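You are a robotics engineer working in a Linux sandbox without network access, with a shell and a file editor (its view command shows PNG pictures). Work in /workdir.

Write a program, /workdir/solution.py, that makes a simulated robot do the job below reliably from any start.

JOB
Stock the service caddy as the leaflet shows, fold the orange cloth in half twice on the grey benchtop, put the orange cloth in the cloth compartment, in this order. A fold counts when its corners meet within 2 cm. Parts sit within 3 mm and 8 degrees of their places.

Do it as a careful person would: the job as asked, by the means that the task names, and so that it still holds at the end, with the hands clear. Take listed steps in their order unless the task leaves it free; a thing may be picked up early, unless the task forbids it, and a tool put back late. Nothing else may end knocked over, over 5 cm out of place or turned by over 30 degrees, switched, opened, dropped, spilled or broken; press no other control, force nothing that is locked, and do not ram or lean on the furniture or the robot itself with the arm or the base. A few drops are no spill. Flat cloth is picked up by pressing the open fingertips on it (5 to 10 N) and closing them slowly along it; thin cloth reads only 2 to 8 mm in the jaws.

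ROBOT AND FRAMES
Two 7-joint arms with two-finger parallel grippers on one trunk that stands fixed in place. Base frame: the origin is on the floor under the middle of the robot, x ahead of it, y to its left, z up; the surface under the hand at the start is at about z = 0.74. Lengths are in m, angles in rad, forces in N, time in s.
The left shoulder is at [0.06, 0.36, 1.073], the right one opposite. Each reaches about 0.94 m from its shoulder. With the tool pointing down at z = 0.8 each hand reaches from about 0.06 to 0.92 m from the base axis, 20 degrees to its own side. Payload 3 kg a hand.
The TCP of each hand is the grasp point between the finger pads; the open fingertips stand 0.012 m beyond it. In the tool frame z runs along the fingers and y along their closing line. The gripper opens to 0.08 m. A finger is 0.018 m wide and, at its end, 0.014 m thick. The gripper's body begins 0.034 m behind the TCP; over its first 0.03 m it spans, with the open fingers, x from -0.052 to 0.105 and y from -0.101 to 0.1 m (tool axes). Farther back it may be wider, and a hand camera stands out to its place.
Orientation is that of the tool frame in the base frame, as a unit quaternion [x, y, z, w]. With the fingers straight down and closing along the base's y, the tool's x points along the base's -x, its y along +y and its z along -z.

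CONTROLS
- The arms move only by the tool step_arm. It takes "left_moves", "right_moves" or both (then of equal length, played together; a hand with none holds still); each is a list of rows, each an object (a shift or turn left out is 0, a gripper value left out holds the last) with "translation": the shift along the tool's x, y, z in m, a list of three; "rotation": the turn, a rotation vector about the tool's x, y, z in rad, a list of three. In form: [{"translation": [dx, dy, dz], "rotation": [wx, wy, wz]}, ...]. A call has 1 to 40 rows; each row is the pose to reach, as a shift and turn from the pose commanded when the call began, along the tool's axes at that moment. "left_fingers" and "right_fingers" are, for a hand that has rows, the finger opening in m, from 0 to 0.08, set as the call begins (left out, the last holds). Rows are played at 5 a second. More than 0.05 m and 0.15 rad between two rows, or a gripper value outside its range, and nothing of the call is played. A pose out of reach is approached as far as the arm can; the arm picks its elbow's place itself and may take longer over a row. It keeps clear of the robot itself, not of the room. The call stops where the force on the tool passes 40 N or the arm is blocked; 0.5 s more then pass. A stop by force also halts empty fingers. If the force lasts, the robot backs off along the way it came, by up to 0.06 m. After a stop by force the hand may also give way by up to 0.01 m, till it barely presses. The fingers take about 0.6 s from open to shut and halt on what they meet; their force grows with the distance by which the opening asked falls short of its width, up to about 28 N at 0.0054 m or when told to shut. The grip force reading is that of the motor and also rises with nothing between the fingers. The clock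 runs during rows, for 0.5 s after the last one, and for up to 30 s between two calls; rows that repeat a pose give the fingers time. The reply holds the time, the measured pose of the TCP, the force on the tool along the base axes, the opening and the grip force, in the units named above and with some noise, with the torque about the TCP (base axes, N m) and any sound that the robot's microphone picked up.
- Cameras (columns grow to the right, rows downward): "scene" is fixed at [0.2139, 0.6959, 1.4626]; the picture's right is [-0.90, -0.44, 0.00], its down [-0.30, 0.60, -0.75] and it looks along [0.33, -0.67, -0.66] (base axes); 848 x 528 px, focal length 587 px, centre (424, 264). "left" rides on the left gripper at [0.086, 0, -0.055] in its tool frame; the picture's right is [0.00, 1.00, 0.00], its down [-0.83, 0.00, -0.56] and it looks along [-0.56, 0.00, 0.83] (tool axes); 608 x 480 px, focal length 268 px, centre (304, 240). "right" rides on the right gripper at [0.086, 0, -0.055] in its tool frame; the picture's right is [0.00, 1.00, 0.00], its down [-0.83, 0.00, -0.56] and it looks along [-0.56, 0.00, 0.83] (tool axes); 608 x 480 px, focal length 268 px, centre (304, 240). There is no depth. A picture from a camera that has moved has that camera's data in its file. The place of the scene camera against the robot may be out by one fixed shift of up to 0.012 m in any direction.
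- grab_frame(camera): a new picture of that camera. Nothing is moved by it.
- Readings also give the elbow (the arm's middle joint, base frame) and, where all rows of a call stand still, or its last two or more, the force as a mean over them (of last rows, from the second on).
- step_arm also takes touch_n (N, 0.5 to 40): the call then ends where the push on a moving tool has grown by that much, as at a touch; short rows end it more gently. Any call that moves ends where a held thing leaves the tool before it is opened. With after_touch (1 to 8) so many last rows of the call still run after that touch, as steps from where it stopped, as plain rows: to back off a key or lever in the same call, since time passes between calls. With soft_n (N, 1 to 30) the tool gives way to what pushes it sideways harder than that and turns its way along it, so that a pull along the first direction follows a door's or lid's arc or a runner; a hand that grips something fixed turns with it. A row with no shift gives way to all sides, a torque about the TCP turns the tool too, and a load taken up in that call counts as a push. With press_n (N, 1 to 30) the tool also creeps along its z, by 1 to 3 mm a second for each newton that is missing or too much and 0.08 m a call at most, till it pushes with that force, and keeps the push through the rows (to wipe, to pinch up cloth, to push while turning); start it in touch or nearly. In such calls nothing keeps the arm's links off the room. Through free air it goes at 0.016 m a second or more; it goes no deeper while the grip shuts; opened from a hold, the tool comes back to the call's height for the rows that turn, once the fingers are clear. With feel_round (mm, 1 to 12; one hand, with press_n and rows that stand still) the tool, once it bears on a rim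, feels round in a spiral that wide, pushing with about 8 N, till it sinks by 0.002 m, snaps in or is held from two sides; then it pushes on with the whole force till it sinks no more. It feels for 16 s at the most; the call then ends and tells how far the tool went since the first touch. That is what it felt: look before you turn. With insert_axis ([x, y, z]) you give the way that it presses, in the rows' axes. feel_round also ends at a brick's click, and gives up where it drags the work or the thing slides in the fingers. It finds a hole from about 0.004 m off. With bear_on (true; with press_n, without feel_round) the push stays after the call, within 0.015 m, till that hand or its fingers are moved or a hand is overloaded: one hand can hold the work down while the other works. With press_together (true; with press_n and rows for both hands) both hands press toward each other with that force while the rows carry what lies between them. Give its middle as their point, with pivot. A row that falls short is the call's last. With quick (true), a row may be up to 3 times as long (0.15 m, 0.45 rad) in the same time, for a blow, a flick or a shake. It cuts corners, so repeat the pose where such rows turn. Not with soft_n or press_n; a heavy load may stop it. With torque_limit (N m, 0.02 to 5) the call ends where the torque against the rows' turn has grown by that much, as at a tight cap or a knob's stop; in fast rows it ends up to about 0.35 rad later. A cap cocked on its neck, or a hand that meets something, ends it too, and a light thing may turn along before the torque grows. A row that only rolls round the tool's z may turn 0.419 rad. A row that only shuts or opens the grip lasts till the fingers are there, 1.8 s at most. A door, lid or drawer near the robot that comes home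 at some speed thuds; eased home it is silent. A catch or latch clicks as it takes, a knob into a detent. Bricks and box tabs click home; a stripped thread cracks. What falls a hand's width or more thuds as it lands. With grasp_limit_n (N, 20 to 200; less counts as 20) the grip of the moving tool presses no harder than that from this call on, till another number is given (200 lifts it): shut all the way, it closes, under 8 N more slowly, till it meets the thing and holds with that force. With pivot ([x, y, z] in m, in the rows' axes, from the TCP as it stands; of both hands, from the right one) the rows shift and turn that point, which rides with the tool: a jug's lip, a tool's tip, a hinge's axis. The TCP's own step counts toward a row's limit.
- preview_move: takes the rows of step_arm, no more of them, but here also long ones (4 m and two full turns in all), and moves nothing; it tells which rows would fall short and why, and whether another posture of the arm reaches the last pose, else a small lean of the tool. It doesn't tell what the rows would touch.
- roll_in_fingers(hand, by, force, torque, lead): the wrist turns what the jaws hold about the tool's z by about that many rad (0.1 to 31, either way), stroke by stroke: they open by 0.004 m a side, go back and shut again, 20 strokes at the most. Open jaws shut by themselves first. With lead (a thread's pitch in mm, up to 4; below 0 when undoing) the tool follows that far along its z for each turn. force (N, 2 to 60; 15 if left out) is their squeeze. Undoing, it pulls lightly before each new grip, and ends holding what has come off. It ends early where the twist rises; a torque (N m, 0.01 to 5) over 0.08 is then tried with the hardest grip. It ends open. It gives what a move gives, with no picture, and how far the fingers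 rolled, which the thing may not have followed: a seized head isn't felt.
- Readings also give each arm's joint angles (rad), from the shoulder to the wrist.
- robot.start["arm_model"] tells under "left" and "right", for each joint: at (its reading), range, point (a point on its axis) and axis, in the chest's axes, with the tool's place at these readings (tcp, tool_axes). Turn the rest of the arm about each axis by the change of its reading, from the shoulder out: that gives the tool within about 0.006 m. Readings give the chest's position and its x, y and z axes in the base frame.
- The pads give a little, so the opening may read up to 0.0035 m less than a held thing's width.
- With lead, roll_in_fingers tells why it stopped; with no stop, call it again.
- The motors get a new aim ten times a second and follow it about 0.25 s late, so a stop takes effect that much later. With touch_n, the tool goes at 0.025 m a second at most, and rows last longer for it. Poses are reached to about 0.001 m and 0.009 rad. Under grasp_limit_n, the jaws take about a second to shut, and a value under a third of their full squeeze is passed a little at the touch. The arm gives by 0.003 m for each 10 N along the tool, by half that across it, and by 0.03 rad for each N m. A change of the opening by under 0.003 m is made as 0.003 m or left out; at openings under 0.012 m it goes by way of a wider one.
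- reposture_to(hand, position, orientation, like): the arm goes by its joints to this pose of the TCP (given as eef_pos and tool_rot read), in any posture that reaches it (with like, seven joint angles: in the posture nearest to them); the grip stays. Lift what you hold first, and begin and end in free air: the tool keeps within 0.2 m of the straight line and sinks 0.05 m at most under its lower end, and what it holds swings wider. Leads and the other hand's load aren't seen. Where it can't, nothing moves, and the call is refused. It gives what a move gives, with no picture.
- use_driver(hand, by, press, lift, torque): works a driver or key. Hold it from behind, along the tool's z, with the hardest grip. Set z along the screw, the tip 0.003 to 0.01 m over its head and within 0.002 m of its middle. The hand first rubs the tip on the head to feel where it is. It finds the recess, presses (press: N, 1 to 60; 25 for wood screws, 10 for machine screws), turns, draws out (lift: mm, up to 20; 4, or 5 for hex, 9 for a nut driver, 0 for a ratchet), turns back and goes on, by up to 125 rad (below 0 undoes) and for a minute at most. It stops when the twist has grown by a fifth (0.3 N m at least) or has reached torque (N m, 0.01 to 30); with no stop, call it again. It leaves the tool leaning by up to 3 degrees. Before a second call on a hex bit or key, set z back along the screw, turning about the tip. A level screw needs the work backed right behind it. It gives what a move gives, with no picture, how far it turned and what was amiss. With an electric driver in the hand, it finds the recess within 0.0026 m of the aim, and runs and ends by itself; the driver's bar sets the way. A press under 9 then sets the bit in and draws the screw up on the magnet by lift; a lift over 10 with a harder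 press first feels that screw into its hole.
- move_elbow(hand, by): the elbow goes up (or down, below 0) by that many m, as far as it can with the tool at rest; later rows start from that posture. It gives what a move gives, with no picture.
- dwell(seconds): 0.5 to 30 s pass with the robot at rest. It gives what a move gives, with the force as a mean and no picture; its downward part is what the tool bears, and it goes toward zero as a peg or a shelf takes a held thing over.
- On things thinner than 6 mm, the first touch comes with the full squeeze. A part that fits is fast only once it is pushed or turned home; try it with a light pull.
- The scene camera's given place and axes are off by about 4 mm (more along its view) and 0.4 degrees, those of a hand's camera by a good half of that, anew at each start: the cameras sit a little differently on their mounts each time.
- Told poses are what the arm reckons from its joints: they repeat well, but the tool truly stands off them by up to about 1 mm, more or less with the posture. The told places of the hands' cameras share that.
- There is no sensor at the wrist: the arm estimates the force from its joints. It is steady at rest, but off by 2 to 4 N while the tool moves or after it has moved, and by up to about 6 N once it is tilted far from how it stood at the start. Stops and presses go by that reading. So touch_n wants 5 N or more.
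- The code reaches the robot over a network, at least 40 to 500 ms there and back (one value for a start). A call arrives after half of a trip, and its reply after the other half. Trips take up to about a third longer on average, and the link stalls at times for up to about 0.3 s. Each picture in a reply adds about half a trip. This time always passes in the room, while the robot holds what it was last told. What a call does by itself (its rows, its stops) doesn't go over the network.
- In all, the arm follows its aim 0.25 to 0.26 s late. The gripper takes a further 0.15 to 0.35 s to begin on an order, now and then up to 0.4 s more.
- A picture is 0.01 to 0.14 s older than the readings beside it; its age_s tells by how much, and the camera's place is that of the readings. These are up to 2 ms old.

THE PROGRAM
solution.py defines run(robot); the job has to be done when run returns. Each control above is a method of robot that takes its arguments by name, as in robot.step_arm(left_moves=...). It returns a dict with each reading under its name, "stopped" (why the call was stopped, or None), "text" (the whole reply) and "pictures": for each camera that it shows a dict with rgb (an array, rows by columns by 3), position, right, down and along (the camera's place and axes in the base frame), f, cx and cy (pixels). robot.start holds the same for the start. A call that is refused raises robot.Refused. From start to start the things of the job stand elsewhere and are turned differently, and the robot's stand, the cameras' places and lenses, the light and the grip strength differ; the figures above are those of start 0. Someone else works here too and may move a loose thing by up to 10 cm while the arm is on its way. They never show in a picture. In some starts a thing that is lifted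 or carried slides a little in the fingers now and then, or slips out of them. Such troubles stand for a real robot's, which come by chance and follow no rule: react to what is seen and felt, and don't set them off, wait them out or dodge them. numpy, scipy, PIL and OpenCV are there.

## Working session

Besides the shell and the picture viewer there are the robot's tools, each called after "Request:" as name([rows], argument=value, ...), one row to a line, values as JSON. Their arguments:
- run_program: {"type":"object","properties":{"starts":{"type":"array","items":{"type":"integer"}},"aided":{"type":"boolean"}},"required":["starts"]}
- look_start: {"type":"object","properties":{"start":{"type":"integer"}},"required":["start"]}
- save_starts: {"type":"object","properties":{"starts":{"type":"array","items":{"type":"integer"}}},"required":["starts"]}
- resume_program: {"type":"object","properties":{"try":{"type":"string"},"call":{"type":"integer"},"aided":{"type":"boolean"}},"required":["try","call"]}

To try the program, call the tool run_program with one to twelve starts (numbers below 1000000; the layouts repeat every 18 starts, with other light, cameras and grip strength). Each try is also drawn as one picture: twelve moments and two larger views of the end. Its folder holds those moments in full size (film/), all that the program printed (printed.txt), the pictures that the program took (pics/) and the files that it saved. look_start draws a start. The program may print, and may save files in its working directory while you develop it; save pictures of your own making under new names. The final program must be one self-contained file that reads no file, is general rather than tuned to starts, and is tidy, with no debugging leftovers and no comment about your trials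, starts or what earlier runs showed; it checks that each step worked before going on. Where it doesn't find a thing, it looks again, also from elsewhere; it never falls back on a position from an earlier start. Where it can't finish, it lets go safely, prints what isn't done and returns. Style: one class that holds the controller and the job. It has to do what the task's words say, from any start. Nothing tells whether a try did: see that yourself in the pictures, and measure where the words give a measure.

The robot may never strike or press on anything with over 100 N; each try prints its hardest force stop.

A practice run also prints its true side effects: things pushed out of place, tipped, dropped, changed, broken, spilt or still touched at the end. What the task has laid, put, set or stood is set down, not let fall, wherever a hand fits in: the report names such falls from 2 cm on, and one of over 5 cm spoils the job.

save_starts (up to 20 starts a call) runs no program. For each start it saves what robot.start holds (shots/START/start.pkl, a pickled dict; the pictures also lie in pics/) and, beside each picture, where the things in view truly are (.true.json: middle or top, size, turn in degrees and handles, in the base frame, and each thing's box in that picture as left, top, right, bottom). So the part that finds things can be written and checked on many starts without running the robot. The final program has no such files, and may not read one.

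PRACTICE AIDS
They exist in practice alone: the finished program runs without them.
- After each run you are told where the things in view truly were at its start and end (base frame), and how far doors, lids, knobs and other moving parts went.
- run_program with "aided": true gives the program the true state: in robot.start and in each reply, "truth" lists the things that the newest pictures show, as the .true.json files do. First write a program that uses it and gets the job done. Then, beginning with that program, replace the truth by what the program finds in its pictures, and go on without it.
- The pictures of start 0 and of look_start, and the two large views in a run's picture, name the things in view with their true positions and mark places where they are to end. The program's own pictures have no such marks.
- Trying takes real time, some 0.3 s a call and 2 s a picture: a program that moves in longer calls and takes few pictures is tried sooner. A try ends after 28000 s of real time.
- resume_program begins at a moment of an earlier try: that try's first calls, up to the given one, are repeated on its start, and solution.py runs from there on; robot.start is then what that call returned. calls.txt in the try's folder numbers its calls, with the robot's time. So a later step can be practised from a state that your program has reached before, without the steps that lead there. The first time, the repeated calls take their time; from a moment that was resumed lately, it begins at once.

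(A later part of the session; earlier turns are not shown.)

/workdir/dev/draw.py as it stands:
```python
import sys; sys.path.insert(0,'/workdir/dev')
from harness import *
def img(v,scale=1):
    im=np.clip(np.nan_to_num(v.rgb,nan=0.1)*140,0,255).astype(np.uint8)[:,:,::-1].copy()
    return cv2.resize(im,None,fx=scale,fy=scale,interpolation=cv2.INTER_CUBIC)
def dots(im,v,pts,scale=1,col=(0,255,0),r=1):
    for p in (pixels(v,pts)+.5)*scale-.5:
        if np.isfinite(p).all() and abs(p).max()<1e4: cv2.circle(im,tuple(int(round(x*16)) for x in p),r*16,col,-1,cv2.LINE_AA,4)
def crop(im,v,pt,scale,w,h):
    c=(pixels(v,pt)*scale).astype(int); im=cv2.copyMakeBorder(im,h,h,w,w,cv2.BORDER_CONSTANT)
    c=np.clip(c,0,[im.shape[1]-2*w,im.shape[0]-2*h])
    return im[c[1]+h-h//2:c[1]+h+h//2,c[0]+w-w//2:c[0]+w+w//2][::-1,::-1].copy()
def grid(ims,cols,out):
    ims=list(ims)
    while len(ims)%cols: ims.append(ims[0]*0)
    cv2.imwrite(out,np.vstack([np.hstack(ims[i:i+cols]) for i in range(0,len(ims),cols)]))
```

```bash
cd /workdir; sed -n 420,460p src/f_cloth.py; cat src/d_ctrl.py
```

```text
        self.log("#in", self.fig(square))
        if square is None or np.abs(square.excess).max() > 0.013:
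            return False
        local = carry(np.linalg.inv(self.caddy), np.c_[ring, np.full(len(ring), self.table)])
        return np.abs(local[:, :2] - COMPARTMENT_MIDDLE).max() < COMPARTMENT_SIZE / 2 + 0.002

    def pack_cloth(self, done=None):
        """Fold the cloth twice and stow it. Where a step has not come out right, the folding begins anew."""
        bench, share = refine(self.overview(), self.bench, bench_outline, (0.003, 0.003, 0, 0, 0, 0.005), (4, 2, 1.5), True)
        if share > 0.5:
            self.bench = bench
        done = done or ["stocking"]
        for _ in range(70):
            ring = self.see_cloth()
            if ring is None:
                raise RuntimeError("the cloth is not to be seen")
            oblong, square = oblong_of(ring, CLOTH_SIDE), oblong_of(ring, HALF)
            if done[-1] == "first fold" and oblong is not None and np.abs(oblong.excess[::2]).max() < 0.008 and oblong.lack[2] < 0.009:
                done.append("second fold" if self.fold_again(oblong.corners) else "mishap")
            elif done[-1] == "second fold" and square is not None and np.abs(square.excess).max() < 0.013 and square.lack[2] < 0.011:
                done.append("stowing")
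                if self.stow(square.corners) and self.stowed():
                    return
            else:
                done.append(self.open_cloth(ring, done))
            holder = self.keep_hold()
            if holder is not None:
                done.append(holder if self.draw_out(holder) else "mishap")
        raise RuntimeError("the cloth could not be folded and stowed")


class CaddyJob:
    """The controller of the two arms and the job that it does."""

    def __init__(self, robot):
        self.robot = robot
        self.reading = robot.start
        self.mount = {hand: np.eye(4) for hand in HANDS}
        self.grey = {}
        self.table = BENCH_HEIGHT
        self.bench = self.caddy = self.leaflet = None
        self.places, self.last_seen, self.refuted, self.barred = {}, {}, [], []
        self.mishap = False
        self.stocked = set()
        self.held = {hand: None for hand in HANDS}
        self.heap = np.zeros((0, 3))
        self.chance = np.random.default_rng(0)

    # ------------------------------------------------------------ moving

    def tool(self, hand):
        turn = Rotation.from_quat(self.reading[hand + "_tool_rot"]).as_rotvec()
        return place(self.reading[hand + "_eef_pos"], turn)

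    def pose(self, hand):
        return tool_pose(hand, self.tool(hand))

    def opening(self, hand):
        return self.reading[hand + "_grip_width"]

    def rows(self, hand, poses):
        back = np.linalg.inv(self.tool(hand))
        steps = [back @ tool_place(pose) for pose in poses]
        return [{"translation": m[:3, 3].tolist(), "rotation": Rotation.from_matrix(m[:3, :3]).as_rotvec().tolist()}
                for m in steps]

    def move(self, ways, step=0.04, grips=None, **options):
        """Take each hand through its list of poses, together. False if something stopped them."""
        tracks = {hand: [self.pose(hand)] for hand in ways}
        for goals in zip(*ways.values()):
            count = max(steps_between(tracks[hand][-1], goal, step) for hand, goal in zip(ways, goals))
            for hand, goal in zip(ways, goals):
                tracks[hand] += list(np.linspace(tracks[hand][-1], goal, count + 1)[1:])
        options.update({hand + "_fingers": float(width) for hand, width in (grips or {}).items()})
        tracks = {hand: track[1:] for hand, track in tracks.items()}
        while any(tracks.values()):
            count = 20 if any(abs(t[:40][-1][3] - t[0][3]) > 2.6 for t in tracks.values()) else 40
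            moves = {hand + "_moves": self.rows(hand, track[:count]) for hand, track in tracks.items()}
            self.reading = self.robot.step_arm(**moves, **options)
            if self.reading["stopped"]:
                return False
            tracks = {hand: track[count:] for hand, track in tracks.items()}
            if any(t and np.linalg.norm((t[0] - self.pose(hand))[:3]) > 0.048 for hand, t in tracks.items()):
                return False
        return True

    def grip(self, widths, rows=5, **options):
        options.update({hand + "_fingers": float(width) for hand, width in widths.items()})
        self.reading = self.robot.step_arm(**{hand + "_moves": [{}] * rows for hand in widths}, **options)

    def near(self, hand, pose, tolerance=0.004):
        gap = self.pose(hand) - pose
        return np.linalg.norm(gap[:3]) < tolerance and np.linalg.norm(wrap(gap[3:])) < 10 * tolerance

    def room(self, points, target=None):
        """How far each point is from the leaflet, the wall and the parts other than a target."""
        gaps = [leaflet_distance(self.leaflet, points), WALL - carry(np.linalg.inv(self.bench), points)[:, 0]]
        if target is not None:
            gaps.append(caddy_distance(self.caddy, points))
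        for thing in PARTS:
            if thing.name in self.places and thing is not target:
                gaps += [solid_distance(shape, self.places[thing.name], points) for shape in thing.solids]
        return np.min(gaps, axis=0)

    def clearance(self, hand, poses, opening, target=None, lenient=False):
        """The least gap between the arm and the room over these poses; -1 if one is out of reach."""
        tips = np.vstack(fingers(opening, np.vstack([PAD, KNUCKLE])))
        if self.held[hand] is not None:
            tips = np.vstack([tips, carry(self.held[hand].matrix, self.held[hand].thing.points[::3])])
        points, radii, lowest = [], [], np.inf
        for pose in poses:
            reached, balls = arm_shape(hand, pose)
            if not reached and not lenient:
                return -1.0
            matrix = tool_place(pose)
            body = carry(matrix, HAND_BODY)
            points += [carry(matrix, tips), body, balls[:, :3]]
            radii += [np.zeros(len(tips) + len(body)), balls[:, 3]]
            lowest = min(lowest, body[:, 2].min(), (balls[:, 2] - balls[:, 3]).min())
        return min((self.room(np.vstack(points), target) - np.concatenate(radii)).min(), lowest - self.table)

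    def routes(self, hand, start, goal):
        """Lists of poses to pass between two poses, the plainest first."""
        def raised(pose, z):
            return shifted(pose, UP * max(0.0, z - pose[2]))

        def drawn_back(pose, x):
            return shifted(pose, [min(0.0, x - pose[0]), 0, 0])

        cruise = self.table + 0.095 + (self.held[hand].thing.hold if self.held[hand] else 0.005)
        for z in (cruise, cruise + 0.06):
            a, b = raised(start, z), raised(goal, z)
            yield from ([a, b], [a, np.r_[a[:3], b[3:]], b], [a, np.r_[b[:3], a[3:]], b])
            for x in self.leaflet[0, 3] - np.array([0.0, 0.06, 0.12]):
                yield [a, drawn_back(a, x), drawn_back(b, x), b]
            middle = np.array([self.leaflet[0, 3] - 0.14, SIDE[hand] * 0.06, z])
            yield [a, np.r_[middle, a[3:]], np.r_[middle, a[3], 0, 0], np.r_[middle, b[3], 0, 0], np.r_[middle, b[3:]], b]
        yield [raised(start, self.table + 0.35), raised(goal, self.table + 0.35)]

    def travel(self, hand, goal, opening=None):
        """Go to a pose in free air, round the leaflet and over everything else."""
        start, width = self.pose(hand), max(self.opening(hand), opening or 0)
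        wanted = min(0.015, self.clearance(hand, [start, goal], width, lenient=True) - 0.001)
        best, best_route = -np.inf, None
        for route in self.routes(hand, start, goal):
            corners = [start] + route + [goal]
            poses = np.vstack([np.linspace(a, b, steps_between(a, b, 0.02, 0.2) + 1)[1:]
                               for a, b in zip(corners, corners[1:])])
            gap = self.clearance(hand, poses, width, lenient=True)
            merit = min(0.0, gap - wanted) - 0.002 * sum(not arm_shape(hand, pose)[0] for pose in poses)
            if merit > best and gap > min(wanted, 0.003) - 0.002:
                best, best_route = merit, route
            if best == 0:
                break
        if best_route is None:
            return False
        arrived = self.move({hand: best_route + [goal]}, grips=None if opening is None else {hand: opening})
        if arrived and not self.near(hand, goal) and self.near(hand, goal, 0.03):
            self.move({hand: [goal, goal]})
        return self.near(hand, goal, 0.008)

    def parking(self, hand):
        return pose_at((0.38, 0.47 if hand == "left" else self.bench[1, 3] - 0.42, self.table + 0.26))

    def park(self, hand):
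        if not self.near(hand, self.parking(hand), 0.03):
            self.travel(hand, self.parking(hand))

    # ------------------------------------------------------------ looking

    def look(self, hand):
        """A picture from a hand, with the benchtop's colour as 1 and the hand itself blanked."""
        shot = self.robot.grab_frame(camera=hand)["pictures"][hand]
        told = place(shot["position"])
        told[:3, :3] = Rotation.from_matrix(np.c_[shot["right"], shot["down"], shot["along"]]).as_matrix()
        view = Bag(hand=hand, told=told, camera=told @ self.mount[hand], maps={},
                   focal=np.array([shot["f"], shot["cx"] - 0.5, shot["cy"] - 0.5]),
                   rgb=cv2.GaussianBlur(shot["rgb"].astype(np.float32), (0, 0), 0.6))
        own = [points for shape in (PAD, np.vstack([PAD[PAD[:, 2] < 0], KNUCKLE]))
               for points in fingers(self.opening(hand), shape)]
        view = without(view, [carry(self.tool(hand), points) for points in own])
        view.rgb[425:] = np.nan
        if self.bench is None:
            spots = block((0.42, -0.24, self.table), (0.55, 0.16, self.table), 0.01)
        else:
            spots = carry(self.bench, block((-0.27, -0.16, 0), (0.27, 0.4, 0), 0.01))
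            spots = spots[leaflet_distance(self.leaflet, spots) > 0.02]
        tones = sample(view.rgb, pixels(view, spots))
        tones = tones[np.isfinite(tones[:, 0])]
        tones = tones[np.ptp(tones, axis=1) < 0.3 * tones.max(1, initial=0)]
        if hand in self.grey:
            relative = tones / self.grey[hand]
            tones = tones[(np.ptp(relative, axis=1) < 0.12 * relative.max(1, initial=0)) & (relative[:, 1] > 0.5)]
        if len(tones) > 40:
            self.grey[hand] = np.median(tones, axis=0)
        view.rgb /= self.grey.get(hand, np.nanmedian(view.rgb[::8, ::8], axis=(0, 1)))
        return view

    def find_caddy(self, view, around, span, turn):
        """The caddy's place within a span and turn of the given one, and the share of its rims met."""
        points, directions = socket_outline()
        rims, holes = [(points + inset * np.cross(UP, directions))[::3] for inset in (0.0018, 0.009)]

        def light_on_dark(v):
            light = np.nan_to_num(v.rgb.mean(2), nan=1.0)
            floor = cv2.morphologyEx(light, cv2.MORPH_OPEN, np.ones((11, 11)))
            return cv2.GaussianBlur((light - floor) * ramp(floor, 0.8, 0.55), (0, 0), 1.0) + 0 * v.rgb[..., 0]

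        origins = around[:3, 3] + block((-span, -span, 0), (span, span, 0), 0.003)
        yaws = heading(around[:2, 0]) + np.linspace(-turn, turn, 2 * round(turn / 0.05) + 1)
        rough, = sweep([view], light_on_dark, rims, holes, origins, yaws)
        return refine([view], rough, socket_outline, (0.005, 0.005, 0.005, 0, 0, 0.03), (4, 3, 2), True)

    def find_leaflet(self, views):
        points, directions = leaflet_outline()
        normal = unit(np.array([-LEAFLET_TOP[1], 0, LEAFLET_TOP[0]]))
        inside, outside = [(points + inset * np.cross(normal, directions))[::2] for inset in (0.005, -0.007)]

        def paper(v):
            warmth = np.clip(6 * np.log((v.rgb[..., 0] + 0.1) / (v.rgb[..., 2] + 0.1)), -0.2, 0.4)
            light = v.rgb[..., 1].clip(0, 1.6)
            return cv2.GaussianBlur(0.2 + warmth * ramp(light, 0.5, 0.9) + 0.4 * light, (0, 0), 1.0)

        origins = lattice(np.arange(0.48, 0.9, 0.006), np.arange(-0.32, 0.15, 0.006), [self.table])
        guesses = sweep(views, paper, inside, outside, origins, np.arange(-0.12, 0.13, 0.03), 4)
        views = [Bag(**{**vars(view), "rgb": np.dstack([paper(view)] * 3)}) for view in views]
        return max((refine(views, guess, leaflet_outline, (0.01, 0.01, 0, 0, 0, 0.03), (9, 5, 3, 2), True)
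                    for guess in guesses), key=lambda fit: fit[1])

    def find_bench(self, views):
        points, directions = bench_outline()
        inward = np.cross(UP, directions)
        expected = np.r_[carry(self.caddy, [0.0875, 0.278, 0])[:2], self.table]

        def coolness(v):
            return 4 * np.log((v.rgb[..., 2] + 0.1) / (v.rgb[..., 0] + 0.1)) + v.rgb[..., 1]

        origins = expected + block((-0.1, -0.1, 0), (0.1, 0.1, 0), 0.004)
        rough, = sweep(views, coolness, points + 0.004 * inward, points - 0.004 * inward, origins,
                       [heading(self.caddy[:2, 0])])
        return refine(views, rough, bench_outline, (0.005, 0.005, 0, 0, 0, 0.01), (4, 2), True)

    def calibrate(self, hand, views, with_caddy):
        """Find how the camera sits on its mount, and with it the caddy, from views of the sockets."""
        mount, caddy, points = self.mount[hand], self.caddy, socket_outline()[0][::6]
        spread = np.r_[0.002, 0.002, 0.003, [0.002] * 3, np.array([0.005, 0.005, 0.001, 0.02]) * (with_caddy or 1e-3)]
        seen = [pixels(view, carry(self.find_caddy(view, caddy, 0.024, 0)[0], points)) for view in views]

        def arrange(state, view):
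            return (view.told @ mount @ place(state[:3], state[3:6]),
                    place(state[6:9]) @ caddy @ place((0, 0, 0), state[9]))

        def misses(scaled):
            setups = [arrange(scaled * spread, view) for view in views]
            return np.r_[np.ravel([project(camera, view.focal, carry(matrix, points)) - spots
                                   for (camera, matrix), view, spots in zip(setups, views, seen)]), scaled]

        start = least_squares(misses, np.zeros(len(spread)), loss="soft_l1").x * spread
        state, share = fit_edges(views, arrange, socket_outline, spread, (4, 3, 2, 2), True, start)
        if share > 0.55:
            self.mount[hand] = mount @ place(state[:3], state[3:6])
            self.caddy = arrange(state, views[0])[1]
            self.table = self.bench[2, 3] = self.leaflet[2, 3] = self.caddy[2, 3]
        return share

    def survey(self):
        """Find the caddy, the leaflet and the bench, and calibrate both hand cameras."""
        self.move({hand: [np.r_[self.pose(hand)[:2], 1.1, self.pose(hand)[3:]]] for hand in HANDS})
        for aside in (0, -0.07, 0.06):
            views = []
            for x, pitch in ((0.44, -0.3), (0.5, 0.4), (0.58, -0.15)):
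                self.move({hand: [pose_at((x, SIDE[hand] * 0.26 - 0.08 + aside, 1.1), 0, pitch)] for hand in HANDS})
                views += [self.look(hand) for hand in HANDS]
            self.caddy, caddy_share = self.find_caddy(views[-1], place((0.53, -0.42, self.table)), 0.2, 0.15)
            leaflet, leaflet_share = self.find_leaflet(views)
            bench, bench_share = self.find_bench(views)
            if min(caddy_share, leaflet_share, bench_share) > 0.4:
                break
        else:
            raise RuntimeError("the caddy, the leaflet or the bench cannot be made out")
        self.leaflet, self.bench, self.caddy[2, 3] = leaflet, bench, self.table
        self.park("left")
        sockets = carry(self.caddy, [0.097, 0, SOCKET_RIM])
        for hand, stands in (("right", ((0.2, 0, -0.35), (0.2, 0, 0.25), (0.19, 1.57, 0.1), (0.19, 2.3, -0.3))),
                             ("left", ((0.3, -1.1, 0.5), (0.24, -1.1, 0.5)))):
            views = []
            for distance, yaw, pitch in stands:
                poses = [viewing(sockets, distance + more, yaw, pitch) for more in np.arange(0, 0.3, 0.02)]
                pose = next((p for p in poses if self.clearance(hand, [p], 0.08) > 0.02), None)
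                if pose is not None and self.travel(hand, pose):
                    views.append(self.look(hand))
            if self.calibrate(hand, views, hand == "right") <= 0.55 and hand == "right":
                raise RuntimeError("the sockets cannot be measured")
            if hand == "right":
                self.park(hand)
```

```bash
cd /workdir; cat src/e_parts.py
```

```text
    # ------------------------------------------------------------ finding the parts

    def in_sight(self, view, point):
        return leaflet_distance(self.leaflet, np.linspace(point, view.camera[:3, 3], 30)).min() > 0.004

    def colour_fit(self, thing, views, matrix, shifts=np.zeros((1, 3))):
        """The part's score over the views that have it in sight, for each shift of its place."""
        middle = carry(matrix, telling(thing, matrix).points.mean(0))
        scores = [part_scores(thing, view, matrix, shifts) for view in views if self.in_sight(view, middle)]
        scores = np.reshape(scores, (-1, len(shifts)))
        return np.nansum(scores, 0) / (np.isfinite(scores).sum(0) + 0.1)

    def doubt(self, thing, spots):
        """What counts against finding the part at each spot: far from where it was, or seen empty."""
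        def distance(point):
            return np.linalg.norm((spots - point)[..., :2], axis=-1)

        far = 0.5 * np.clip(distance(self.last_seen[thing.name]) - 0.1, 0, 0.5) if thing.name in self.last_seen else 0
        return far + sum(0.15 * (distance(point) < 0.035) for name, point in self.refuted if name == thing.name)

    def guesses(self, thing, views, spots, ways):
        """The few places among these spots and postures at which the part's colours fit best."""
        key = telling(thing, ways[0])
        coloured = [cv2.dilate(np.nan_to_num(likeness(view, key.colour)), np.ones((5, 5))) for view in views]
        found = []
        for posture in ways:
            middle = carry(posture, UP * (0.2 * key.bottom + 0.8 * key.top))
            hits = [np.nan_to_num(sample(image, pixels(view, spots + middle))) for view, image in zip(views, coloured)]
            left = spots[np.max(hits, axis=0) > 0.5]
            while len(left):
                close = np.abs(left - left[0]).max(1) < 0.05
                group, left = left[close], left[~close]
                scores = self.colour_fit(thing, views, place(group.mean(0)) @ posture, group - group.mean(0))
                scores -= self.doubt(thing, group)
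                found += [(scores[i], place(group[i]) @ posture) for i in np.argsort(-scores)[:40] if scores[i] > 0.1]
        return distinct(found, 5, 0.006)

    def locate(self, thing, views, spots, expected=None):
        """The place that suits the part's colours and edges best; None if none does.

        With an expected place the views are close ones. After a mishap the part may have fallen.
        """
        best, best_place, close = 1.0, None, expected is not None
        for fallen in (False, True)[:1 + self.mishap]:
            spread = (0.002, 0.002, 0.002 * fallen, 0, 0, 0 if thing.round and not fallen else 0.25)
            guesses = self.guesses(thing, views, spots, postures(thing, fallen, math.pi / (12 if close else 8)))
            if close and lies(expected) == fallen:
                guesses.append(expected if fallen else place(np.r_[expected[:2, 3], spots[0, 2]], heading(expected[:2, 0])))
            for guess in guesses:
                matrix, share = refine(views, guess, lambda v, m: part_outline(thing, v, m), spread,
                                       (6, 4, 2.5, 1.5) if close else (2, 1.5))
                colours = self.colour_fit(thing, views, matrix)[0]
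                merit = colours + share - 0.08 * fallen - (0 if close else self.doubt(thing, matrix[:3, 3]))
                if colours > (0.1 if close and share > 0.85 else 0.25) and merit > best:
                    best, best_place = merit, matrix
                if best > 1.7:
                    return best_place
        return best_place

    def bench_spots(self, pitch):
        half = np.r_[BENCH_SIZE, 0] / 2 + [0.004, 0.004, 0]
        spots = carry(self.bench, block(-half, half, pitch))
        return spots[np.minimum(caddy_distance(self.caddy, spots), leaflet_distance(self.leaflet, spots)) > 0.005]

    def on_support(self, spots):
        """The spots at the level of what bears a part there: the bench, the compartment's floor or the rims."""
        local = carry(np.linalg.inv(self.caddy), spots)
        inside = (np.abs(local[:, :2]) < np.array(CADDY_SIZE[:2]) / 2).all(1)
        level = np.where(local[:, 0] < COMPARTMENT_MIDDLE[0] + COMPARTMENT_SIZE / 2, CADDY_FLOOR, SOCKET_RIM)
        return np.c_[spots[:, :2], self.table + inside * level]

    def edge_distance(self, points):
        """How far inside the free edges of the benchtop the points are."""
        local = carry(np.linalg.inv(self.bench), points)
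        return np.minimum(local[..., 0] + BENCH_SIZE[0] / 2, BENCH_SIZE[1] / 2 - local[..., 1])

    def cloth_distance(self, points):
        return np.linalg.norm(points[:, None, :2] - self.heap[None, :, :2], axis=2).min(1, initial=1)

    def cloth_spots(self, views, z):
        """The spots over the bench at which every view that has them shows the cloth."""
        spots = self.bench_spots(0.006) + UP * z
        shown = np.stack([sample(likeness(view, "orange"), pixels(view, spots)) for view in views], 1)
        spots = spots[np.nan_to_num(mean_seen(shown, 0)) > 0.75]
        for matrix in self.places.values():
            spots = spots[np.linalg.norm((spots - matrix[:3, 3])[:, :2], axis=1) > 0.02]
        return spots

    def view_from(self, hand, poses):
        """A picture from the first of these poses that the hand can take up; None if there is none."""
        pose = next((p for p in poses if self.clearance(hand, [p], 0.08) > 0.015), None)
        if pose is None:
            return None
        self.park(OTHER[hand])
        return self.look(hand) if self.travel(hand, pose, 0.08) else None

    def scan(self, thorough=False):
        """Look over the bench for the parts that are not stocked yet, and for the cloth."""
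        stands = [("left", -0.2, 0.0), ("left", -0.15, 0.27), ("left", 0.02, 0.36)]
        if thorough:
            stands += [("left", 0.15, 0.36), ("right", -0.03, 0.05), ("right", -0.12, -0.2), ("right", 0.1, -0.28)]
        views = []
        for hand, *spot in stands:
            poses = [viewing(carry(self.bench, np.r_[spot, 0]), 0.36, 0, pitch) for pitch in (-0.2, 0, 0.2)]
            views += filter(None, [self.view_from(hand, poses)])
        spots = self.bench_spots(0.003)
        if thorough:
            rims = carry(self.caddy, block((0.04, -0.095, 0), (0.155, 0.095, 0), 0.003))
            spots, self.mishap = self.on_support(np.vstack([spots, rims])), True
        for thing in PARTS:
            if thing.name not in self.stocked:
                self.note(thing, self.locate(thing, views, spots))
        self.heap = self.cloth_spots(views, 0.015)

    def note(self, thing, matrix):
        self.places.pop(thing.name, None)
        if matrix is not None:
            self.places[thing.name] = matrix
            self.last_seen.setdefault(thing.name, matrix[:3, 3])

    def measure(self, thing, view):
        """Bring the part's place up to date from a close view. False if it is not near there."""
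        expected = self.places[thing.name]
        middle, = self.on_support(carry(expected, UP[None] * thing.height / 2))
        for span in (0.014, 0.11):
            matrix = self.locate(thing, [view], middle + block((-span, -span, 0), (span, span, 0), 0.002), expected)
            if matrix is not None:
                break
        else:
            self.refuted.append((thing.name, middle))
        if matrix is not None and matrix[:3, 2] @ expected[:3, 2] < -0.7 and not thing.bottle:
            matrix = end_for_end(thing, matrix)
        self.note(thing, matrix)
        return matrix is not None

    def inspect(self, thing):
        """Look at a fallen part from its sides till it is clear which end is its top."""
        lead = 0.0
        for turn, hand in itertools.product((1.57, -1.57, 0.8, -0.8, 2.4, -2.4), ("right", "left")):
            matrix = self.places[thing.name]
            poses = [viewing(carry(matrix, UP * thing.height / 2), distance, heading(matrix[:2, 2]) + turn, pitch)
                     for distance in (0.17, 0.22) for pitch in (0.1, -0.2)]
            view = self.view_from(hand, [tool_pose(hand, tool_place(pose)) for pose in poses])
            if view is None:
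                continue
            if not self.measure(thing, view) or not lies(self.places[thing.name]) or thing.bottle:
                return
            matrix = self.places[thing.name]
            lead += top_sign(thing, view, matrix) - top_sign(thing, view, end_for_end(thing, matrix))
            if lead < 0:
                self.places[thing.name], lead = end_for_end(thing, matrix), -lead
            if lead > 0.6:
                return

    # ------------------------------------------------------------ moving the parts

    def hover(self, thing, grasp):
        return backed(grasp, thing.height - thing.hold + FINGERTIP + 0.015 + 0.02 * (grasp[2] < self.table + 0.03))

    def hold_point(self, thing, matrix):
        point = carry(matrix, UP * thing.hold)
        return np.r_[point[:2], max(point[2], carry(matrix, thing.points)[:, 2].min() + 0.017, self.table + 0.017)]

    def grasps(self, thing, hand, matrix, onward, skews=((0, 0),)):
        """Ways to take a part. An onward one suits its socket, or stands it up. A skew is a yaw and a roll."""
        point = self.hold_point(thing, matrix)
        natural = 0.6 * heading(point - SHOULDER[hand])
        pitches = (0,) if onward else (0, 0.2, 0.4, 0.6, -0.2, -0.4, -0.7, -1.0)
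        if lies(matrix):
            yaws, pitches = heading(-matrix[:2, 2]) + np.arange(2 - onward) * math.pi, (RIGHTING,) if onward else pitches
        elif thing.round:
            yaws = natural + np.arange(24) * math.pi / 12
        else:
            yaws = heading(matrix[:2, 1]) + np.arange(0, 4, 1 + onward) * math.pi / 2
        found = []
        for yaw, pitch, skew in itertools.product(yaws, pitches, skews):
            width = np.ptp(carry(matrix, thing.body.points) @ tool_place(pose_at(point, yaw))[:3, 1])
            pose = tool_pose(hand, tool_place(pose_at(point, yaw + skew[0], pitch, skew[1])))
            slant = np.abs(skew).sum()
            for margin in (0.008, 0.004):
                opening = width + 2 * margin + 0.025 * slant
                gap = self.clearance(hand, [pose, self.hover(thing, pose)], opening, thing)
                tips = carry(tool_place(pose), np.vstack(fingers(opening, PAD)))
                cost = (0.25 * abs(pose[3] - natural) + 60 * max(0, 0.012 - self.cloth_distance(tips).min())
                        + 100 * (0.008 - margin) + 3 * slant + 1.5 * (not onward)
                        + 3 * sum((np.abs(pose - other) < [0.01] * 3 + [0.15] * 3).all() for other in self.barred))
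                if not (onward and lies(matrix)):
                    cost += 2 * abs(pitch) + 150 * max(0, 0.014 - gap)
                if gap > (0.004 if onward else 0.001):
                    found.append(Bag(hand=hand, pose=pose, opening=opening, width=width, cost=cost, slant=slant,
                                     inserts=onward and not lies(matrix)))
                if gap > 0.012 or gap < -0.004:
                    break
        return found

    def onward_grasps(self, thing, matrix):
        return [grasp for hand in (HANDS if lies(matrix) else ["right"]) for grasp in self.grasps(thing, hand, matrix, True)]

    def choose_grasp(self, thing):
        matrix = self.places[thing.name]
        options = self.onward_grasps(thing, matrix)
        if all(grasp.cost > 1.5 for grasp in options):
            options += [grasp for hand in HANDS for grasp in self.grasps(thing, hand, matrix, False)]
        if not options:
            skews = lattice(*[np.linspace(-0.3, 0.3, 5)] * 2)
            options = [grasp for hand in HANDS for grasp in self.grasps(thing, hand, matrix, False, skews)]
        return min(options, key=lambda grasp: grasp.cost, default=None)

    def approach(self, thing):
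        """Hover over a part till a close look bears out its place. Returns the grasp, or None."""
        for _ in range(4):
            grasp, expected = self.choose_grasp(thing), self.places[thing.name]
            if grasp is None:
                return None
            self.park(OTHER[grasp.hand])
            if not (self.travel(grasp.hand, self.hover(thing, grasp.pose), grasp.opening)
                    and self.measure(thing, self.look(grasp.hand))):
                return None
            matrix = self.places[thing.name]
            if lies(matrix) and not lies(expected):
                return None
            axis = 2 if lies(matrix) else 0
            turn = wrap(heading(matrix[:2, axis]) - heading(expected[:2, axis]), 0, math.pi)
            turn *= lies(matrix) or not thing.round
            pose = pose_at(self.hold_point(thing, matrix), grasp.pose[3] + turn, *grasp.pose[4:])
            width = np.ptp(carry(matrix, thing.body.points) @ tool_place(pose)[:3, 1])
            if (np.linalg.norm((pose - grasp.pose)[:3]) < 0.008 and abs(turn) < 0.25
                    and abs(width - grasp.width) < 0.002 + 0.06 * grasp.slant
                    and self.clearance(grasp.hand, [pose], grasp.opening, thing) > 0.001):
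                grasp.pose = pose
                return grasp
        return None

    def pick(self, thing):
        """Take a part from the bench. Returns the grasp, or None if the part is not in the hand."""
        grasp = self.approach(thing)
        if grasp is None:
            return None
        hand, hover = grasp.hand, self.hover(thing, grasp.pose)
        self.move({hand: [hover, backed(hover, -0.01)]}, step=0.01)
        self.move({hand: [grasp.pose]}, step=0.005, touch_n=10)
        if self.near(hand, grasp.pose):
            self.grip({hand: 0})
            if abs(self.opening(hand) + 0.001 - grasp.width) < 0.003 + 0.03 * grasp.slant:
                in_hand = squared(thing, np.linalg.inv(self.tool(hand)) @ self.places.pop(thing.name))
                self.held[hand] = Bag(thing=thing, matrix=in_hand, width=self.opening(hand), opening=grasp.opening)
                self.draw_in(hand)
                return grasp
            self.grip({hand: grasp.opening})
        else:
            self.barred.append(grasp.pose)
        self.move({hand: [hover]}, step=0.02)
        return None

    def draw_in(self, hand):
        """Bring a part that was taken near an edge of the bench inward, so that it is not carried over the floor."""
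        held, start = self.held[hand], shifted(self.pose(hand), UP * 0.015)
        shifts = block((-0.02, -0.12, 0), (0.12, 0.02, 0), 0.02)
        gain = np.minimum(self.edge_distance(start[:3] + shifts), 0.13) - self.edge_distance(start[:3])
        merit = gain - 0.3 * np.linalg.norm(shifts, axis=1)
        for shift in shifts[[i for i in np.argsort(-merit) if merit[i] > 0.01]]:
            poses = np.linspace(start, shifted(start, shift), 9)
            if (self.clearance(hand, poses[2:], held.width, held.thing) > 0.008
                    and self.cloth_distance(poses[1:]).min() > min(0.03, self.cloth_distance(poses[:1])[0] - 0.002)):
                self.move({hand: [start, poses[-1]]}, step=0.02)
                return

    def still_held(self, hand):
        """Whether the hand still has its part, if only by the cap."""
        held = self.held[hand]
        if held is not None and self.opening(hand) < 0.004:
            self.last_seen[held.thing.name] = self.pose(hand)[:3]
            self.held[hand], self.mishap = None, True
        elif held is not None and self.opening(hand) < held.width - 0.005:
            slide = held.thing.body.top + FINGERTIP - np.linalg.inv(held.matrix)[2, 3]
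            held.matrix, held.width = held.matrix @ place(-UP * slide), self.opening(hand)
        return self.held[hand] is not None

    def measure_held(self, hand, view, askew=False):
        """Bring up to date how far the held part has slid down the fingers, or also askew."""
        held, tool = self.held[hand], self.tool(hand)
        thing, matrix = held.thing, tool @ held.matrix
        down = -UP @ tool[:3, :3]
        slides = np.arange(-0.004, 0.024, 0.0015)[:, None] * down
        if askew:
            slides = (slides + np.arange(-0.009, 0.01, 0.0015)[:, None, None] * np.cross(down, [0, 1, 0])).reshape(-1, 3)
        best, start = -np.inf, matrix
        for lean in np.arange(-3 * askew, 3 * askew + 1) / 10:
            leaning = tool @ place((0, 0, 0), (0, lean, 0)) @ held.matrix
            scores = np.nan_to_num(part_scores(thing, view, leaning, slides @ tool[:3, :3].T))
            scores -= 4 * np.linalg.norm(slides, axis=1) + 0.3 * abs(lean)
            if scores.max() > best:
                best, start = scores.max(), place(tool[:3, :3] @ slides[scores.argmax()]) @ leaning
        spread = (0.002, 0.0005, 0.003, 0, 0.05, 0.01) if askew else (0, 0.0005, 0.003, 0, 0, 0.01)
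        fits = [refine([view], guess, lambda v, m: part_outline(thing, v, m), spread, (6, 4, 2.5, 1.5), axes=tool)
                for guess in (matrix, start)]
        matrix, share = max(fits, key=lambda fit: fit[1])
        if share < 0.45 and not askew:
            return self.measure_held(hand, view, True)
        if share > 0.45:
            held.matrix = np.linalg.inv(tool) @ matrix
        return share

    def setting(self, hand, point, yaw, upright=True):
        """The tool pose with this yaw that has the held part standing, or lying, on the point."""
        held = self.held[hand]
        pitch = -math.atan2(held.matrix[0, 2], -held.matrix[2, 2])
        pose = pose_at((0, 0, 0), yaw, pitch if upright else pitch - math.copysign(math.pi / 2, pitch))
        matrix = tool_place(pose) @ held.matrix
        return shifted(pose, point - np.r_[matrix[:2, 3], carry(matrix, held.thing.points)[:, 2].min()])

    def let_go(self, hand, opening):
        """Open the fingers round a part that rests, and draw them off it."""
        held, pose = self.held[hand], self.pose(hand)
        self.places[held.thing.name] = self.tool(hand) @ held.matrix
        self.last_seen[held.thing.name] = pose[:3]
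        self.grip({hand: opening})
        self.held[hand] = None
        self.move({hand: [self.hover(held.thing, pose)]}, step=0.015)

    def free_spot(self, hand):
        """A spot, a yaw and whether upright: how to put the held part down so that it can be taken onward."""
        held = self.held[hand]
        spots = self.bench_spots(0.02)
        gaps = np.min([self.room(spots + UP * 0.03), leaflet_distance(self.leaflet, spots) - 0.03,
                       self.cloth_distance(spots), 0.7 * self.edge_distance(spots),
                       carry(np.linalg.inv(self.caddy), spots)[:, 1] - CADDY_SIZE[1] / 2], axis=0)
        stretch = np.max([np.linalg.norm((spots - SHOULDER[h])[:, :2], axis=1) for h in (hand, "right")], axis=0)
        merit = np.minimum(gaps, 0.075) - 0.05 * stretch - np.maximum(0, stretch - 0.72)
        spots = spots[[i for i in np.argsort(-merit) if gaps[i] > 0.03]]
        fallback = None
        for upright in (True, False):
            if not -1.25 < self.setting(hand, spots[0], 0, upright)[4] < 0.85:
                continue
            for spot, turn in itertools.product(spots[:150], sorted(np.arange(-10, 11) * 0.3, key=abs)):
                pose = self.setting(hand, spot, 0.6 * heading(spot - SHOULDER[hand]) + turn, upright)
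                poses = [pose, shifted(pose, UP * 0.1), self.hover(held.thing, pose)]
                if self.clearance(hand, poses, held.opening, held.thing) > (0.01 if upright else 0.003):
                    fallback = fallback or (spot, pose[3], upright)
                    if self.onward_grasps(held.thing, tool_place(pose) @ held.matrix):
                        return spot, pose[3], upright
        return fallback

    def set_aside(self, hand):
        """Put the held part down on a free spot of the bench."""
        where = self.free_spot(hand)
        if where is None or not self.travel(hand, shifted(self.setting(hand, *where), UP * 0.03)) and self.still_held(hand):
            raise RuntimeError(f"no place can be reached for the {self.held[hand].thing.name}")
        if self.still_held(hand):
            self.measure_held(hand, self.look(hand))
            pose = self.setting(hand, *where)
            self.move({hand: [shifted(pose, UP * 0.008)]}, step=0.015)
            self.move({hand: [shifted(pose, UP * -0.001)]}, step=0.003, touch_n=6)
        if self.still_held(hand):
            self.let_go(hand, self.held[hand].opening)

    def socket(self, thing, caddy):
        return caddy @ place(np.r_[thing.socket, CADDY_FLOOR])

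    def socket_yaw(self, thing):
        """The yaw of the right hand that has the most room at the part's socket."""
        held, goal = self.held["right"], self.socket(thing, self.caddy)
        if thing.round:
            yaws = np.arange(-3, 9) * math.pi / 8
        else:
            skew = heading((tool_place(pose_at((0, 0, 0))) @ held.matrix)[:2, 0])
            yaws = wrap(heading(goal[:2, 0]) - skew, math.pi / 2, math.pi) + np.array([0, -math.pi])

        def merit(yaw):
            pose = self.setting("right", goal[:3, 3], yaw)
            gap = self.clearance("right", [pose, shifted(pose, UP * 0.025)], held.width + 0.009)
            return min(gap, 0.009) - 0.001 * abs(yaw - math.pi / 2)

        return max(yaws, key=merit)

    def find_sockets(self, view, hidden=()):
        """The caddy's place as this view shows it. A caddy that has been moved is noted anew."""
        bodies = [carry(self.places[p.name], p.points) for p in PARTS if p.name in self.stocked]
        seen, share = refine([without(view, bodies + list(hidden))], self.caddy, socket_outline,
                             (0.001, 0.001, 0.0003, 0, 0, 0.002), (5, 3, 1.5), True)
        if share < 0.55:
            found, found_share = self.find_caddy(without(view, hidden), self.caddy, 0.11, 0.3)
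            seen = place(np.r_[found[:2, 3], self.table], heading(found[:2, 0])) if found_share > 0.55 else self.caddy
        if np.abs(seen - self.caddy).max() > 0.004:
            self.caddy = seen
            self.places.update({p.name: self.socket(p, seen) for p in PARTS if p.name in self.stocked})
        return seen

    def insert(self, thing):
        """Put the part that the right hand holds into its socket. True if it was let go there."""
        hand, depth = "right", SOCKET_RIM - CADDY_FLOOR
        tries = 0
        for _ in range(6):
            yaw = self.socket_yaw(thing)
            above = shifted(self.setting(hand, self.socket(thing, self.caddy)[:3, 3], yaw), UP * (depth + 0.03))
            if self.near(hand, above, 0.03):
                self.move({hand: [above]}, step=0.015)
            else:
                self.travel(hand, above)
            if not self.still_held(hand) or tries == 2:
                break
            view = self.look(hand)
            self.measure_held(hand, view, askew=tries > 0)
            caddy = self.find_sockets(view, [carry(self.tool(hand) @ self.held[hand].matrix, thing.points)])
            home = self.setting(hand, self.socket(thing, caddy)[:3, 3], self.socket_yaw(thing))
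            if not self.near(hand, shifted(home, UP * (depth + 0.03)), 0.03):
                continue
            tries += 1
            self.move({hand: [shifted(home, UP * (depth + 0.005))] * 2}, step=0.015)
            self.move({hand: [shifted(home, UP * -0.001)]}, step=0.004, touch_n=9)
            if not self.still_held(hand):
                break
            if self.pose(hand)[2] < home[2] + 0.008:
                self.let_go(hand, self.held[hand].width + 0.009)
                return True
            self.move({hand: [shifted(self.pose(hand), UP * 0.015)]}, step=0.01)
        if self.still_held(hand):
            self.set_aside(hand)
        return False

    def seated(self, thing, view):
        """Whether the view shows the part home in its socket; it then counts as stocked."""
        def outline(v, matrix):
            points, directions = part_outline(thing, v, matrix)
            return points[points[:, 2] > SOCKET_RIM], directions[points[:, 2] > SOCKET_RIM]

        goal = self.socket(thing, self.find_sockets(view, [carry(self.socket(thing, self.caddy), thing.points)]))
        (matrix, share), (_, on_rim) = [refine([view], place(UP * z) @ goal, outline, (0.001, 0.001, 0.001, 0, 0, 0), (4, 2, 1.5))
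                                        for z in (0, SOCKET_RIM - CADDY_FLOOR)]
        coloured = thing.key.colour == "black" or part_scores(thing, view, matrix, np.zeros((1, 3)))[0] > 0.15
        if coloured and share > max(0.45, on_rim) and np.linalg.norm(matrix[:3, 3] - goal[:3, 3]) < 0.004:
            self.places[thing.name] = self.socket(thing, self.caddy)
            self.stocked.add(thing.name)
        return thing.name in self.stocked

    def search(self, thing, setbacks):
        """Look for a part, the harder the more often it has been missed: in its socket and under the cloth too."""
        if thing.name in self.last_seen and setbacks == 1 and self.check_socket(thing):
            return
        if setbacks >= 2 and setbacks % 2 == 0:
            any(self.shift_cloth() for _ in range(3))
        self.scan(thorough=setbacks % 2 == 1)

    def check_socket(self, thing):
        """Whether a look from above shows the part in its socket."""
        goal = self.socket(thing, self.caddy)
        view = self.view_from("right", [viewing(goal[:3, 3] + UP * 0.03, distance, 1.2, 0.1) for distance in (0.17, 0.2, 0.25)])
        return view is not None and self.seated(thing, view)

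    def stock(self, thing):
        setbacks = 0
        for _ in range(14):
            if thing.name not in self.places:
                self.search(thing, setbacks)
                setbacks += 1
            if thing.name in self.places and lies(self.places[thing.name]):
                self.inspect(thing)
            if thing.name in self.places and thing.name not in self.stocked:
                grasp = self.pick(thing)
                if grasp is None:
                    self.note(thing, None)
                    self.mishap = True
                elif not grasp.inserts:
                    self.set_aside(grasp.hand)
                elif self.insert(thing):
                    self.seated(thing, self.look("right"))
            if thing.name in self.stocked:
                return
            if setbacks > 7:
                break
        raise RuntimeError(f"the {thing.name} could not be stocked")
```

```bash
cd /workdir; cat dev/harness.py dev/cl.py; ls runs/056_start34; tail -n 30 runs/056_start34/log.txt | cut -c1-260
```

```text
"""dev harness: logs calls, truth comparisons, and saves views"""
import sys, time, pickle, traceback, os, functools
import numpy as np
import job as J
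from job import *
np.set_printoptions(precision=4, suppress=True, linewidth=200)
class Spy:
    def __init__(s, robot, log): s.r = robot; s.start = robot.start; s.Refused = robot.Refused; s.truth = {}; s.log = log; s.n = 0; s.t = 0; s.cap = 1e9; s.take(robot.start)
    def take(s, r):
        for t in r.get('truth') or []: s.truth[t['name']] = t
        s.t = r.get('t', s.t)
    def __getattr__(s, name):
        def f(**kw):
            if s.t > s.cap: raise TimeoutError('cap')
            r = getattr(s.r, name)(**kw); s.take(r); s.n += 1
            if name == 'reposture_to': s.log('  . reposture', r['stopped'])
            if name == 'step_arm':
                hs = [h for h in HANDS if h + '_moves' in kw]
                extra = {k: (round(v, 4) if isinstance(v, float) else v) for k, v in kw.items() if 'moves' not in k}
                s.log(f"  . {len(kw[hs[0] + '_moves'])}r", *[f"{h[0]}{r[h + '_eef_pos']} w{r[h + '_grip_width']} F{r[h + '_force']}" + (f" M{r[h + '_ft_torque']} Z{(1e3 * Rotation.from_quat(r[h + '_tool_rot']).as_matrix()[2, :2]).round()}" if 'press_n' in kw or 'touch_n' in kw else '') for h in hs], *(['oc', s.truth['orange cloth']['own_corners']] if 'press_n' in kw and 'orange cloth' in s.truth else []), extra or '', ('STOP ' + r['stopped'].split('): ')[-1].replace('the force on the tool ', '')[:44]) if r['stopped'] else '', [f'{k[:30]}:{str(v)[:90]}' for k, v in r.items() if 'sound' in k or 'heard' in k or 'short' in k or 'out of reach' in k] or '')
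            return r
        return f
def short(v):
    if isinstance(v, np.ndarray):
        if v.shape == (4, 4): return f"[{v[:3, 3]} yaw {np.degrees(heading(v[:2, 0])):.1f} tilt {np.degrees(np.arccos(np.clip(v[2, 2], -1, 1))):.1f}]"
        return str(v.round(4).tolist()) if v.size <= 16 else f'arr{v.shape}'
    if isinstance(v, Bag):
        if hasattr(v, 'name'): return v.name.split()[0]
        if hasattr(v, 'rgb'): return 'view'
        return '{' + ' '.join(f'{k}={short(x)}' for k, x in vars(v).items()) + '}'
    if isinstance(v, (tuple, list)): return '(' + ', '.join(short(x) for x in v[:8]) + ')'
    if isinstance(v, dict): return '{' + ', '.join(f'{k}:{short(x)}' for k, x in v.items()) + '}'
    if isinstance(v, (float, np.floating)): return f'{v:.4f}'
    return 'fn' if callable(v) else str(v)
QUIET = set('tool pose opening rows move grip near room clearance parking park look in_sight standing bench_spots hover grasps still_held setting socket run cloth_spots colour_fit guesses locate travel let_go routes doubt note hold_point onward_grasps view_from approach free_top over upward edge_distance cloth_distance on_support pinch_options aloof passable follow outline gather'.split())
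def make(robot, quiet=()):
    f = open('log.txt', 'w'); t0 = time.time()
    def log(*a): print(f'{spy.n:4d} {spy.t:6.1f}', *[short(x) if isinstance(x, Bag) else x for x in a], file=f, flush=True)
    spy = Spy(robot, log); job = J.CaddyJob(spy); job.log = log; job.spy = spy
    def wrapm(name):
        m = getattr(job, name)
        def g(*a, **k):
            if name in ('stock', 'pick', 'insert', 'set_aside', 'scan'): log('>>', name, *[short(x) for x in a])
            c = time.process_time(); r = m(*a, **k); c = time.process_time() - c
            x = ''
            th = a[0] if a and isinstance(a[0], Bag) and hasattr(a[0], 'name') else None
            if name == 'measure_held' and job.held[a[0]]:
                h = job.held[a[0]]; M = job.tool(a[0]) @ h.matrix; T = spy.truth.get(h.thing.name)
                x = f"inhand {h.matrix[:3, 3]} lean {h.matrix[0, 2]:.3f}" + (f" ERR {1000 * (carry(M, UP * h.thing.height / 2) - T['centre']).round(4)} ttilt {T['tilt']}" if T else '')
            if name in ('measure', 'inspect') and th.name in job.places:
                m_ = job.places[th.name]; T = spy.truth.get(th.name); x = short(m_) + (f" axis {m_[:3, 2].round(2)}" if lies(m_) else '')
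                if T: x += f" ERR {1000 * (carry(m_, UP * th.height / 2) - T['centre']).round(4)} " + (f"ttilt {T['tilt']}" if lies(m_) or T['tilt'] > 3 else '' if th.round else f"{wrap(np.degrees(heading(m_[:2, 0])) + 90 - T['yaw'], 0, 180):.1f}")
            if name == 'seated' and th.name in spy.truth:
                T = spy.truth[th.name]; x = f"TRUE off {1000 * (T['centre'] - carry(job.socket(th, job.caddy), UP * th.height / 2)).round(4)} yaw {T['yaw']} tilt {T['tilt']}"
            if name == 'calibrate': x = f"{1000 * job.mount[a[0]][:3, 3]} {1000 * Rotation.from_matrix(job.mount[a[0]][:3, :3]).as_rotvec()} caddy {short(job.caddy)}"
            if name == 'scan': x = {n.split()[0]: (('L' if lies(m_) else '') + str(round(1000 * np.linalg.norm(carry(m_, UP * .027)[:2] - spy.truth[n]['centre'][:2]))) if n in spy.truth else ('L' if lies(m_) else '') + str(m_[:2, 3].round(3))) for n, m_ in job.places.items() if n not in job.stocked}
            if name in ('pinch','hang','trail','release','fold_back','stow','fold_again','smooth_corners') and 'orange cloth' in spy.truth: x = 'OC ' + str(spy.truth['orange cloth']['own_corners'])
            log(name, *[short(v) for v in a if not (isinstance(v, Bag) and hasattr(v, 'rgb'))], '->', short(r), x, f'cpu {c:.1f}' if c > 1 else '')
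            return r
        setattr(job, name, g)
    for name, v in vars(J.CaddyJob).items():
        if callable(v) and not name.startswith('_') and name not in QUIET and name not in quiet: wrapm(name)
    for fn in ('refine',):
        orig = getattr(J, fn)
        def g(*a, orig=orig, **k):
            r = orig(*a, **k); os.environ.get('V') and log('    refine', short(r)); return r
        setattr(J, fn, g)
    look = job.look
    def lk(hand):
        v = look(hand)
        os.makedirs('views', exist_ok=True)
        st = {k: x for k, x in vars(job).items() if not callable(x) and k not in ("robot", "spy", "views")}
        st['reading'] = {k: x for k, x in job.reading.items() if k not in ('pictures', 'text')}
        pickle.dump((Bag(**{**vars(v), 'rgb': v.rgb.astype(np.float16)}), st, dict(spy.truth)), open(f'views/{spy.n:04d}.pkl', 'wb'))
        return v
    job.look = lk
    return job
def guard(job, fn):
    t = time.time()
    try: fn(); print('OK', round(time.time() - t))
    except Exception as e:
        job.log(traceback.format_exc()); print('EXC', repr(e)[:200])
def load(path):
    v, st, truth = pickle.load(open(path, 'rb')); v.rgb = v.rgb.astype(np.float32); v.maps = {}
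    job = J.CaddyJob(Bag(start=None)); vars(job).update(st)
    for h in job.held.values():
        if h is not None: h.thing = next(p for p in PARTS if p.name == h.thing.name)
    return v, job, truth
"""cloth dev helpers"""
import sys,glob,os,re; sys.path.insert(0,'/workdir/dev')
from draw import *
def restore(robot, run, quiet=()):
    s=re.findall(r'start(\d+)',os.getcwd())[0]
    job=make(robot,quiet=tuple(quiet)+('free_top','over','reaching','edge_distance','cloth_distance'))
    _,old,_=load(sorted(glob.glob(f'/workdir/runs/{run}_start{s}/views/*.pkl'))[-1])
    for k in 'mount grey table bench caddy leaflet places stocked'.split(): setattr(job,k,getattr(old,k))
    watch(job); return job
def ortho(job,views,T=None,ring=None,label=''):
    low,high=job.free_top(); pit=.0016
    xs=np.arange(low[0]+.44,low[0]-.06,-pit); ys=np.arange(high[1]+.05,low[1]-.05,-pit)[:420]
    sp=lattice(xs,ys,[job.table+.002]).reshape(len(xs),len(ys),3)
    a=np.array([sample(v.rgb,pixels(v,sp)) for v in views])
    k=0 if T is None or T['centre'][1]>(low[1]+high[1])/2 or len(a)==1 else 1
    im=np.where(np.isnan(a[k]),a[(k+1)%len(a)],a[k]); im=np.clip(np.nan_to_num(im)*150,0,255).astype(np.uint8)[:,:,::-1].copy()
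    px=lambda p:(int(round((ys[0]-p[1])/pit)),int(round((xs[0]-p[0])/pit)))
    if ring is not None:
        for p in ring[::3]: cv2.circle(im,px(p),0,(255,0,0),-1)
    if T:
        for i,p in enumerate(T['own_corners']): cv2.circle(im,px(p),3,[(0,255,0),(255,255,0),(255,0,255),(255,255,255)][i],-1 if p[2]<.7425 else 1)
        label+=' open %.2f'%T['lies_open']
    cv2.putText(im,label,(3,12),0,.4,(0,255,255),1)
    return cv2.resize(im,(400,300),interpolation=cv2.INTER_AREA)
def watch(job):
    see=job.see_cloth; os.makedirs('cloth',exist_ok=True)
    def g(*a,**k):
        ring=see(*a,**k); T=job.spy.truth.get('orange cloth'); job.T=T
        cv2.imwrite(f'cloth/{job.spy.n:04d}.png',ortho(job,job.views,T,ring,os.path.basename(os.getcwd())+f' {job.spy.n}'))
        pickle.dump((ring,T),open(f'cloth/{job.spy.n:04d}.pkl','wb'))
        if T: job.log('TRUE',T['own_corners'],T['lies_open'],T['top_z'])
        return ring
    job.see_cloth=g
if __name__=='__main__':
    rows=[[cv2.imread(p) for p in sorted(glob.glob(r+'/cloth/*.png'))] for g in sys.argv[3:] for r in sorted(glob.glob('/workdir/runs/'+g))]
    n=int(sys.argv[1]); sc=float(sys.argv[2]); out=[]
    for r in rows:
        out+=r+[np.zeros((300,400,3),np.uint8)]*(-len(r)%n)
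    grid([cv2.resize(i,None,fx=sc,fy=sc,interpolation=cv2.INTER_AREA) for i in out],n,'/tmp/a.png')
calls.txt
cloth
film
film.png
log.txt
pics
printed.txt
solution.py
views
 109  228.4   . 29r l[0.8767, 0.2473, 0.7989] w0.0578 F[-1.0, 1.6, 1.4] {'left_fingers': 0.058}  
 110  228.4 measure yellow -> True [[0.8897 0.2328 0.7397] yaw 0.0 tilt 0.0] ERR [ 0.7 -2.2 -0.3]  
 111  230.1   . 3r l[0.881, 0.2418, 0.7924] w0.0578 F[-3.7, 0.9, 1.5]   
 112  231.7   . 5r l[0.8891, 0.2326, 0.7756] w0.0578 F[-0.2, 2.2, 3.3] M[-0.12, 0.21, 0.02] Z[-566.  247.] {'touch_n': 10}  
 113  233.8   . 5r l[0.8901, 0.2329, 0.779] w0.0317 F[-2.1, 1.5, 5.2] {'left_fingers': 0.0}  
 113  233.8 draw_in left -> None  
 113  233.8 pick yellow -> {hand=left pose=[0.8897, 0.2328, 0.7757, -1.2886, 0.6, 0.3] opening=0.0580 width=0.0308 cost=6.1926 slant=0.4500 inserts=False}  cpu 21.0
 113  233.8 >> set_aside left
 113  233.8 free_spot left -> ([0.4949, -0.1817, 0.7397], -0.2366, True)  
 114  240.4   . 31r l[0.5284, -0.148, 1.0864] w0.0317 F[-1.9, 2.8, 1.4]   ['left hand out of reach, approa:row 22 (row 22: joint 1 at its end (1 is at the shoulder); short by 0.01 m and 0.017 rad)']
 114  240.4 Traceback (most recent call last):
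  File "/workdir/dev/harness.py", line 80, in guard
    try: fn(); print('OK', round(time.time() - t))
         ~~^^
  File "/workdir/dev/full.py", line 53, in go
    for t in PARTS: job.stock(t)
                    ~~~~~~~~~^^^
  File "/workdir/dev/harness.py", line 44, in g
    c = time.process_time(); r = m(*a, **k); c = time.process_time() - c
                                 ~^^^^^^^^^
  File "/workdir/dev/job.py", line 1473, in stock
    self.set_aside(grasp.hand)
    ~~~~~~~~~~~~~~^^^^^^^^^^^^
  File "/workdir/dev/harness.py", line 44, in g
    c = time.process_time(); r = m(*a, **k); c = time.process_time() - c
                                 ~^^^^^^^^^
  File "/workdir/dev/job.py", line 1357, in set_aside
    raise RuntimeError(f"no place can be reached for the {self.held[hand].thing.name}")
RuntimeError: no place can be reached for the yellow grease pot
```

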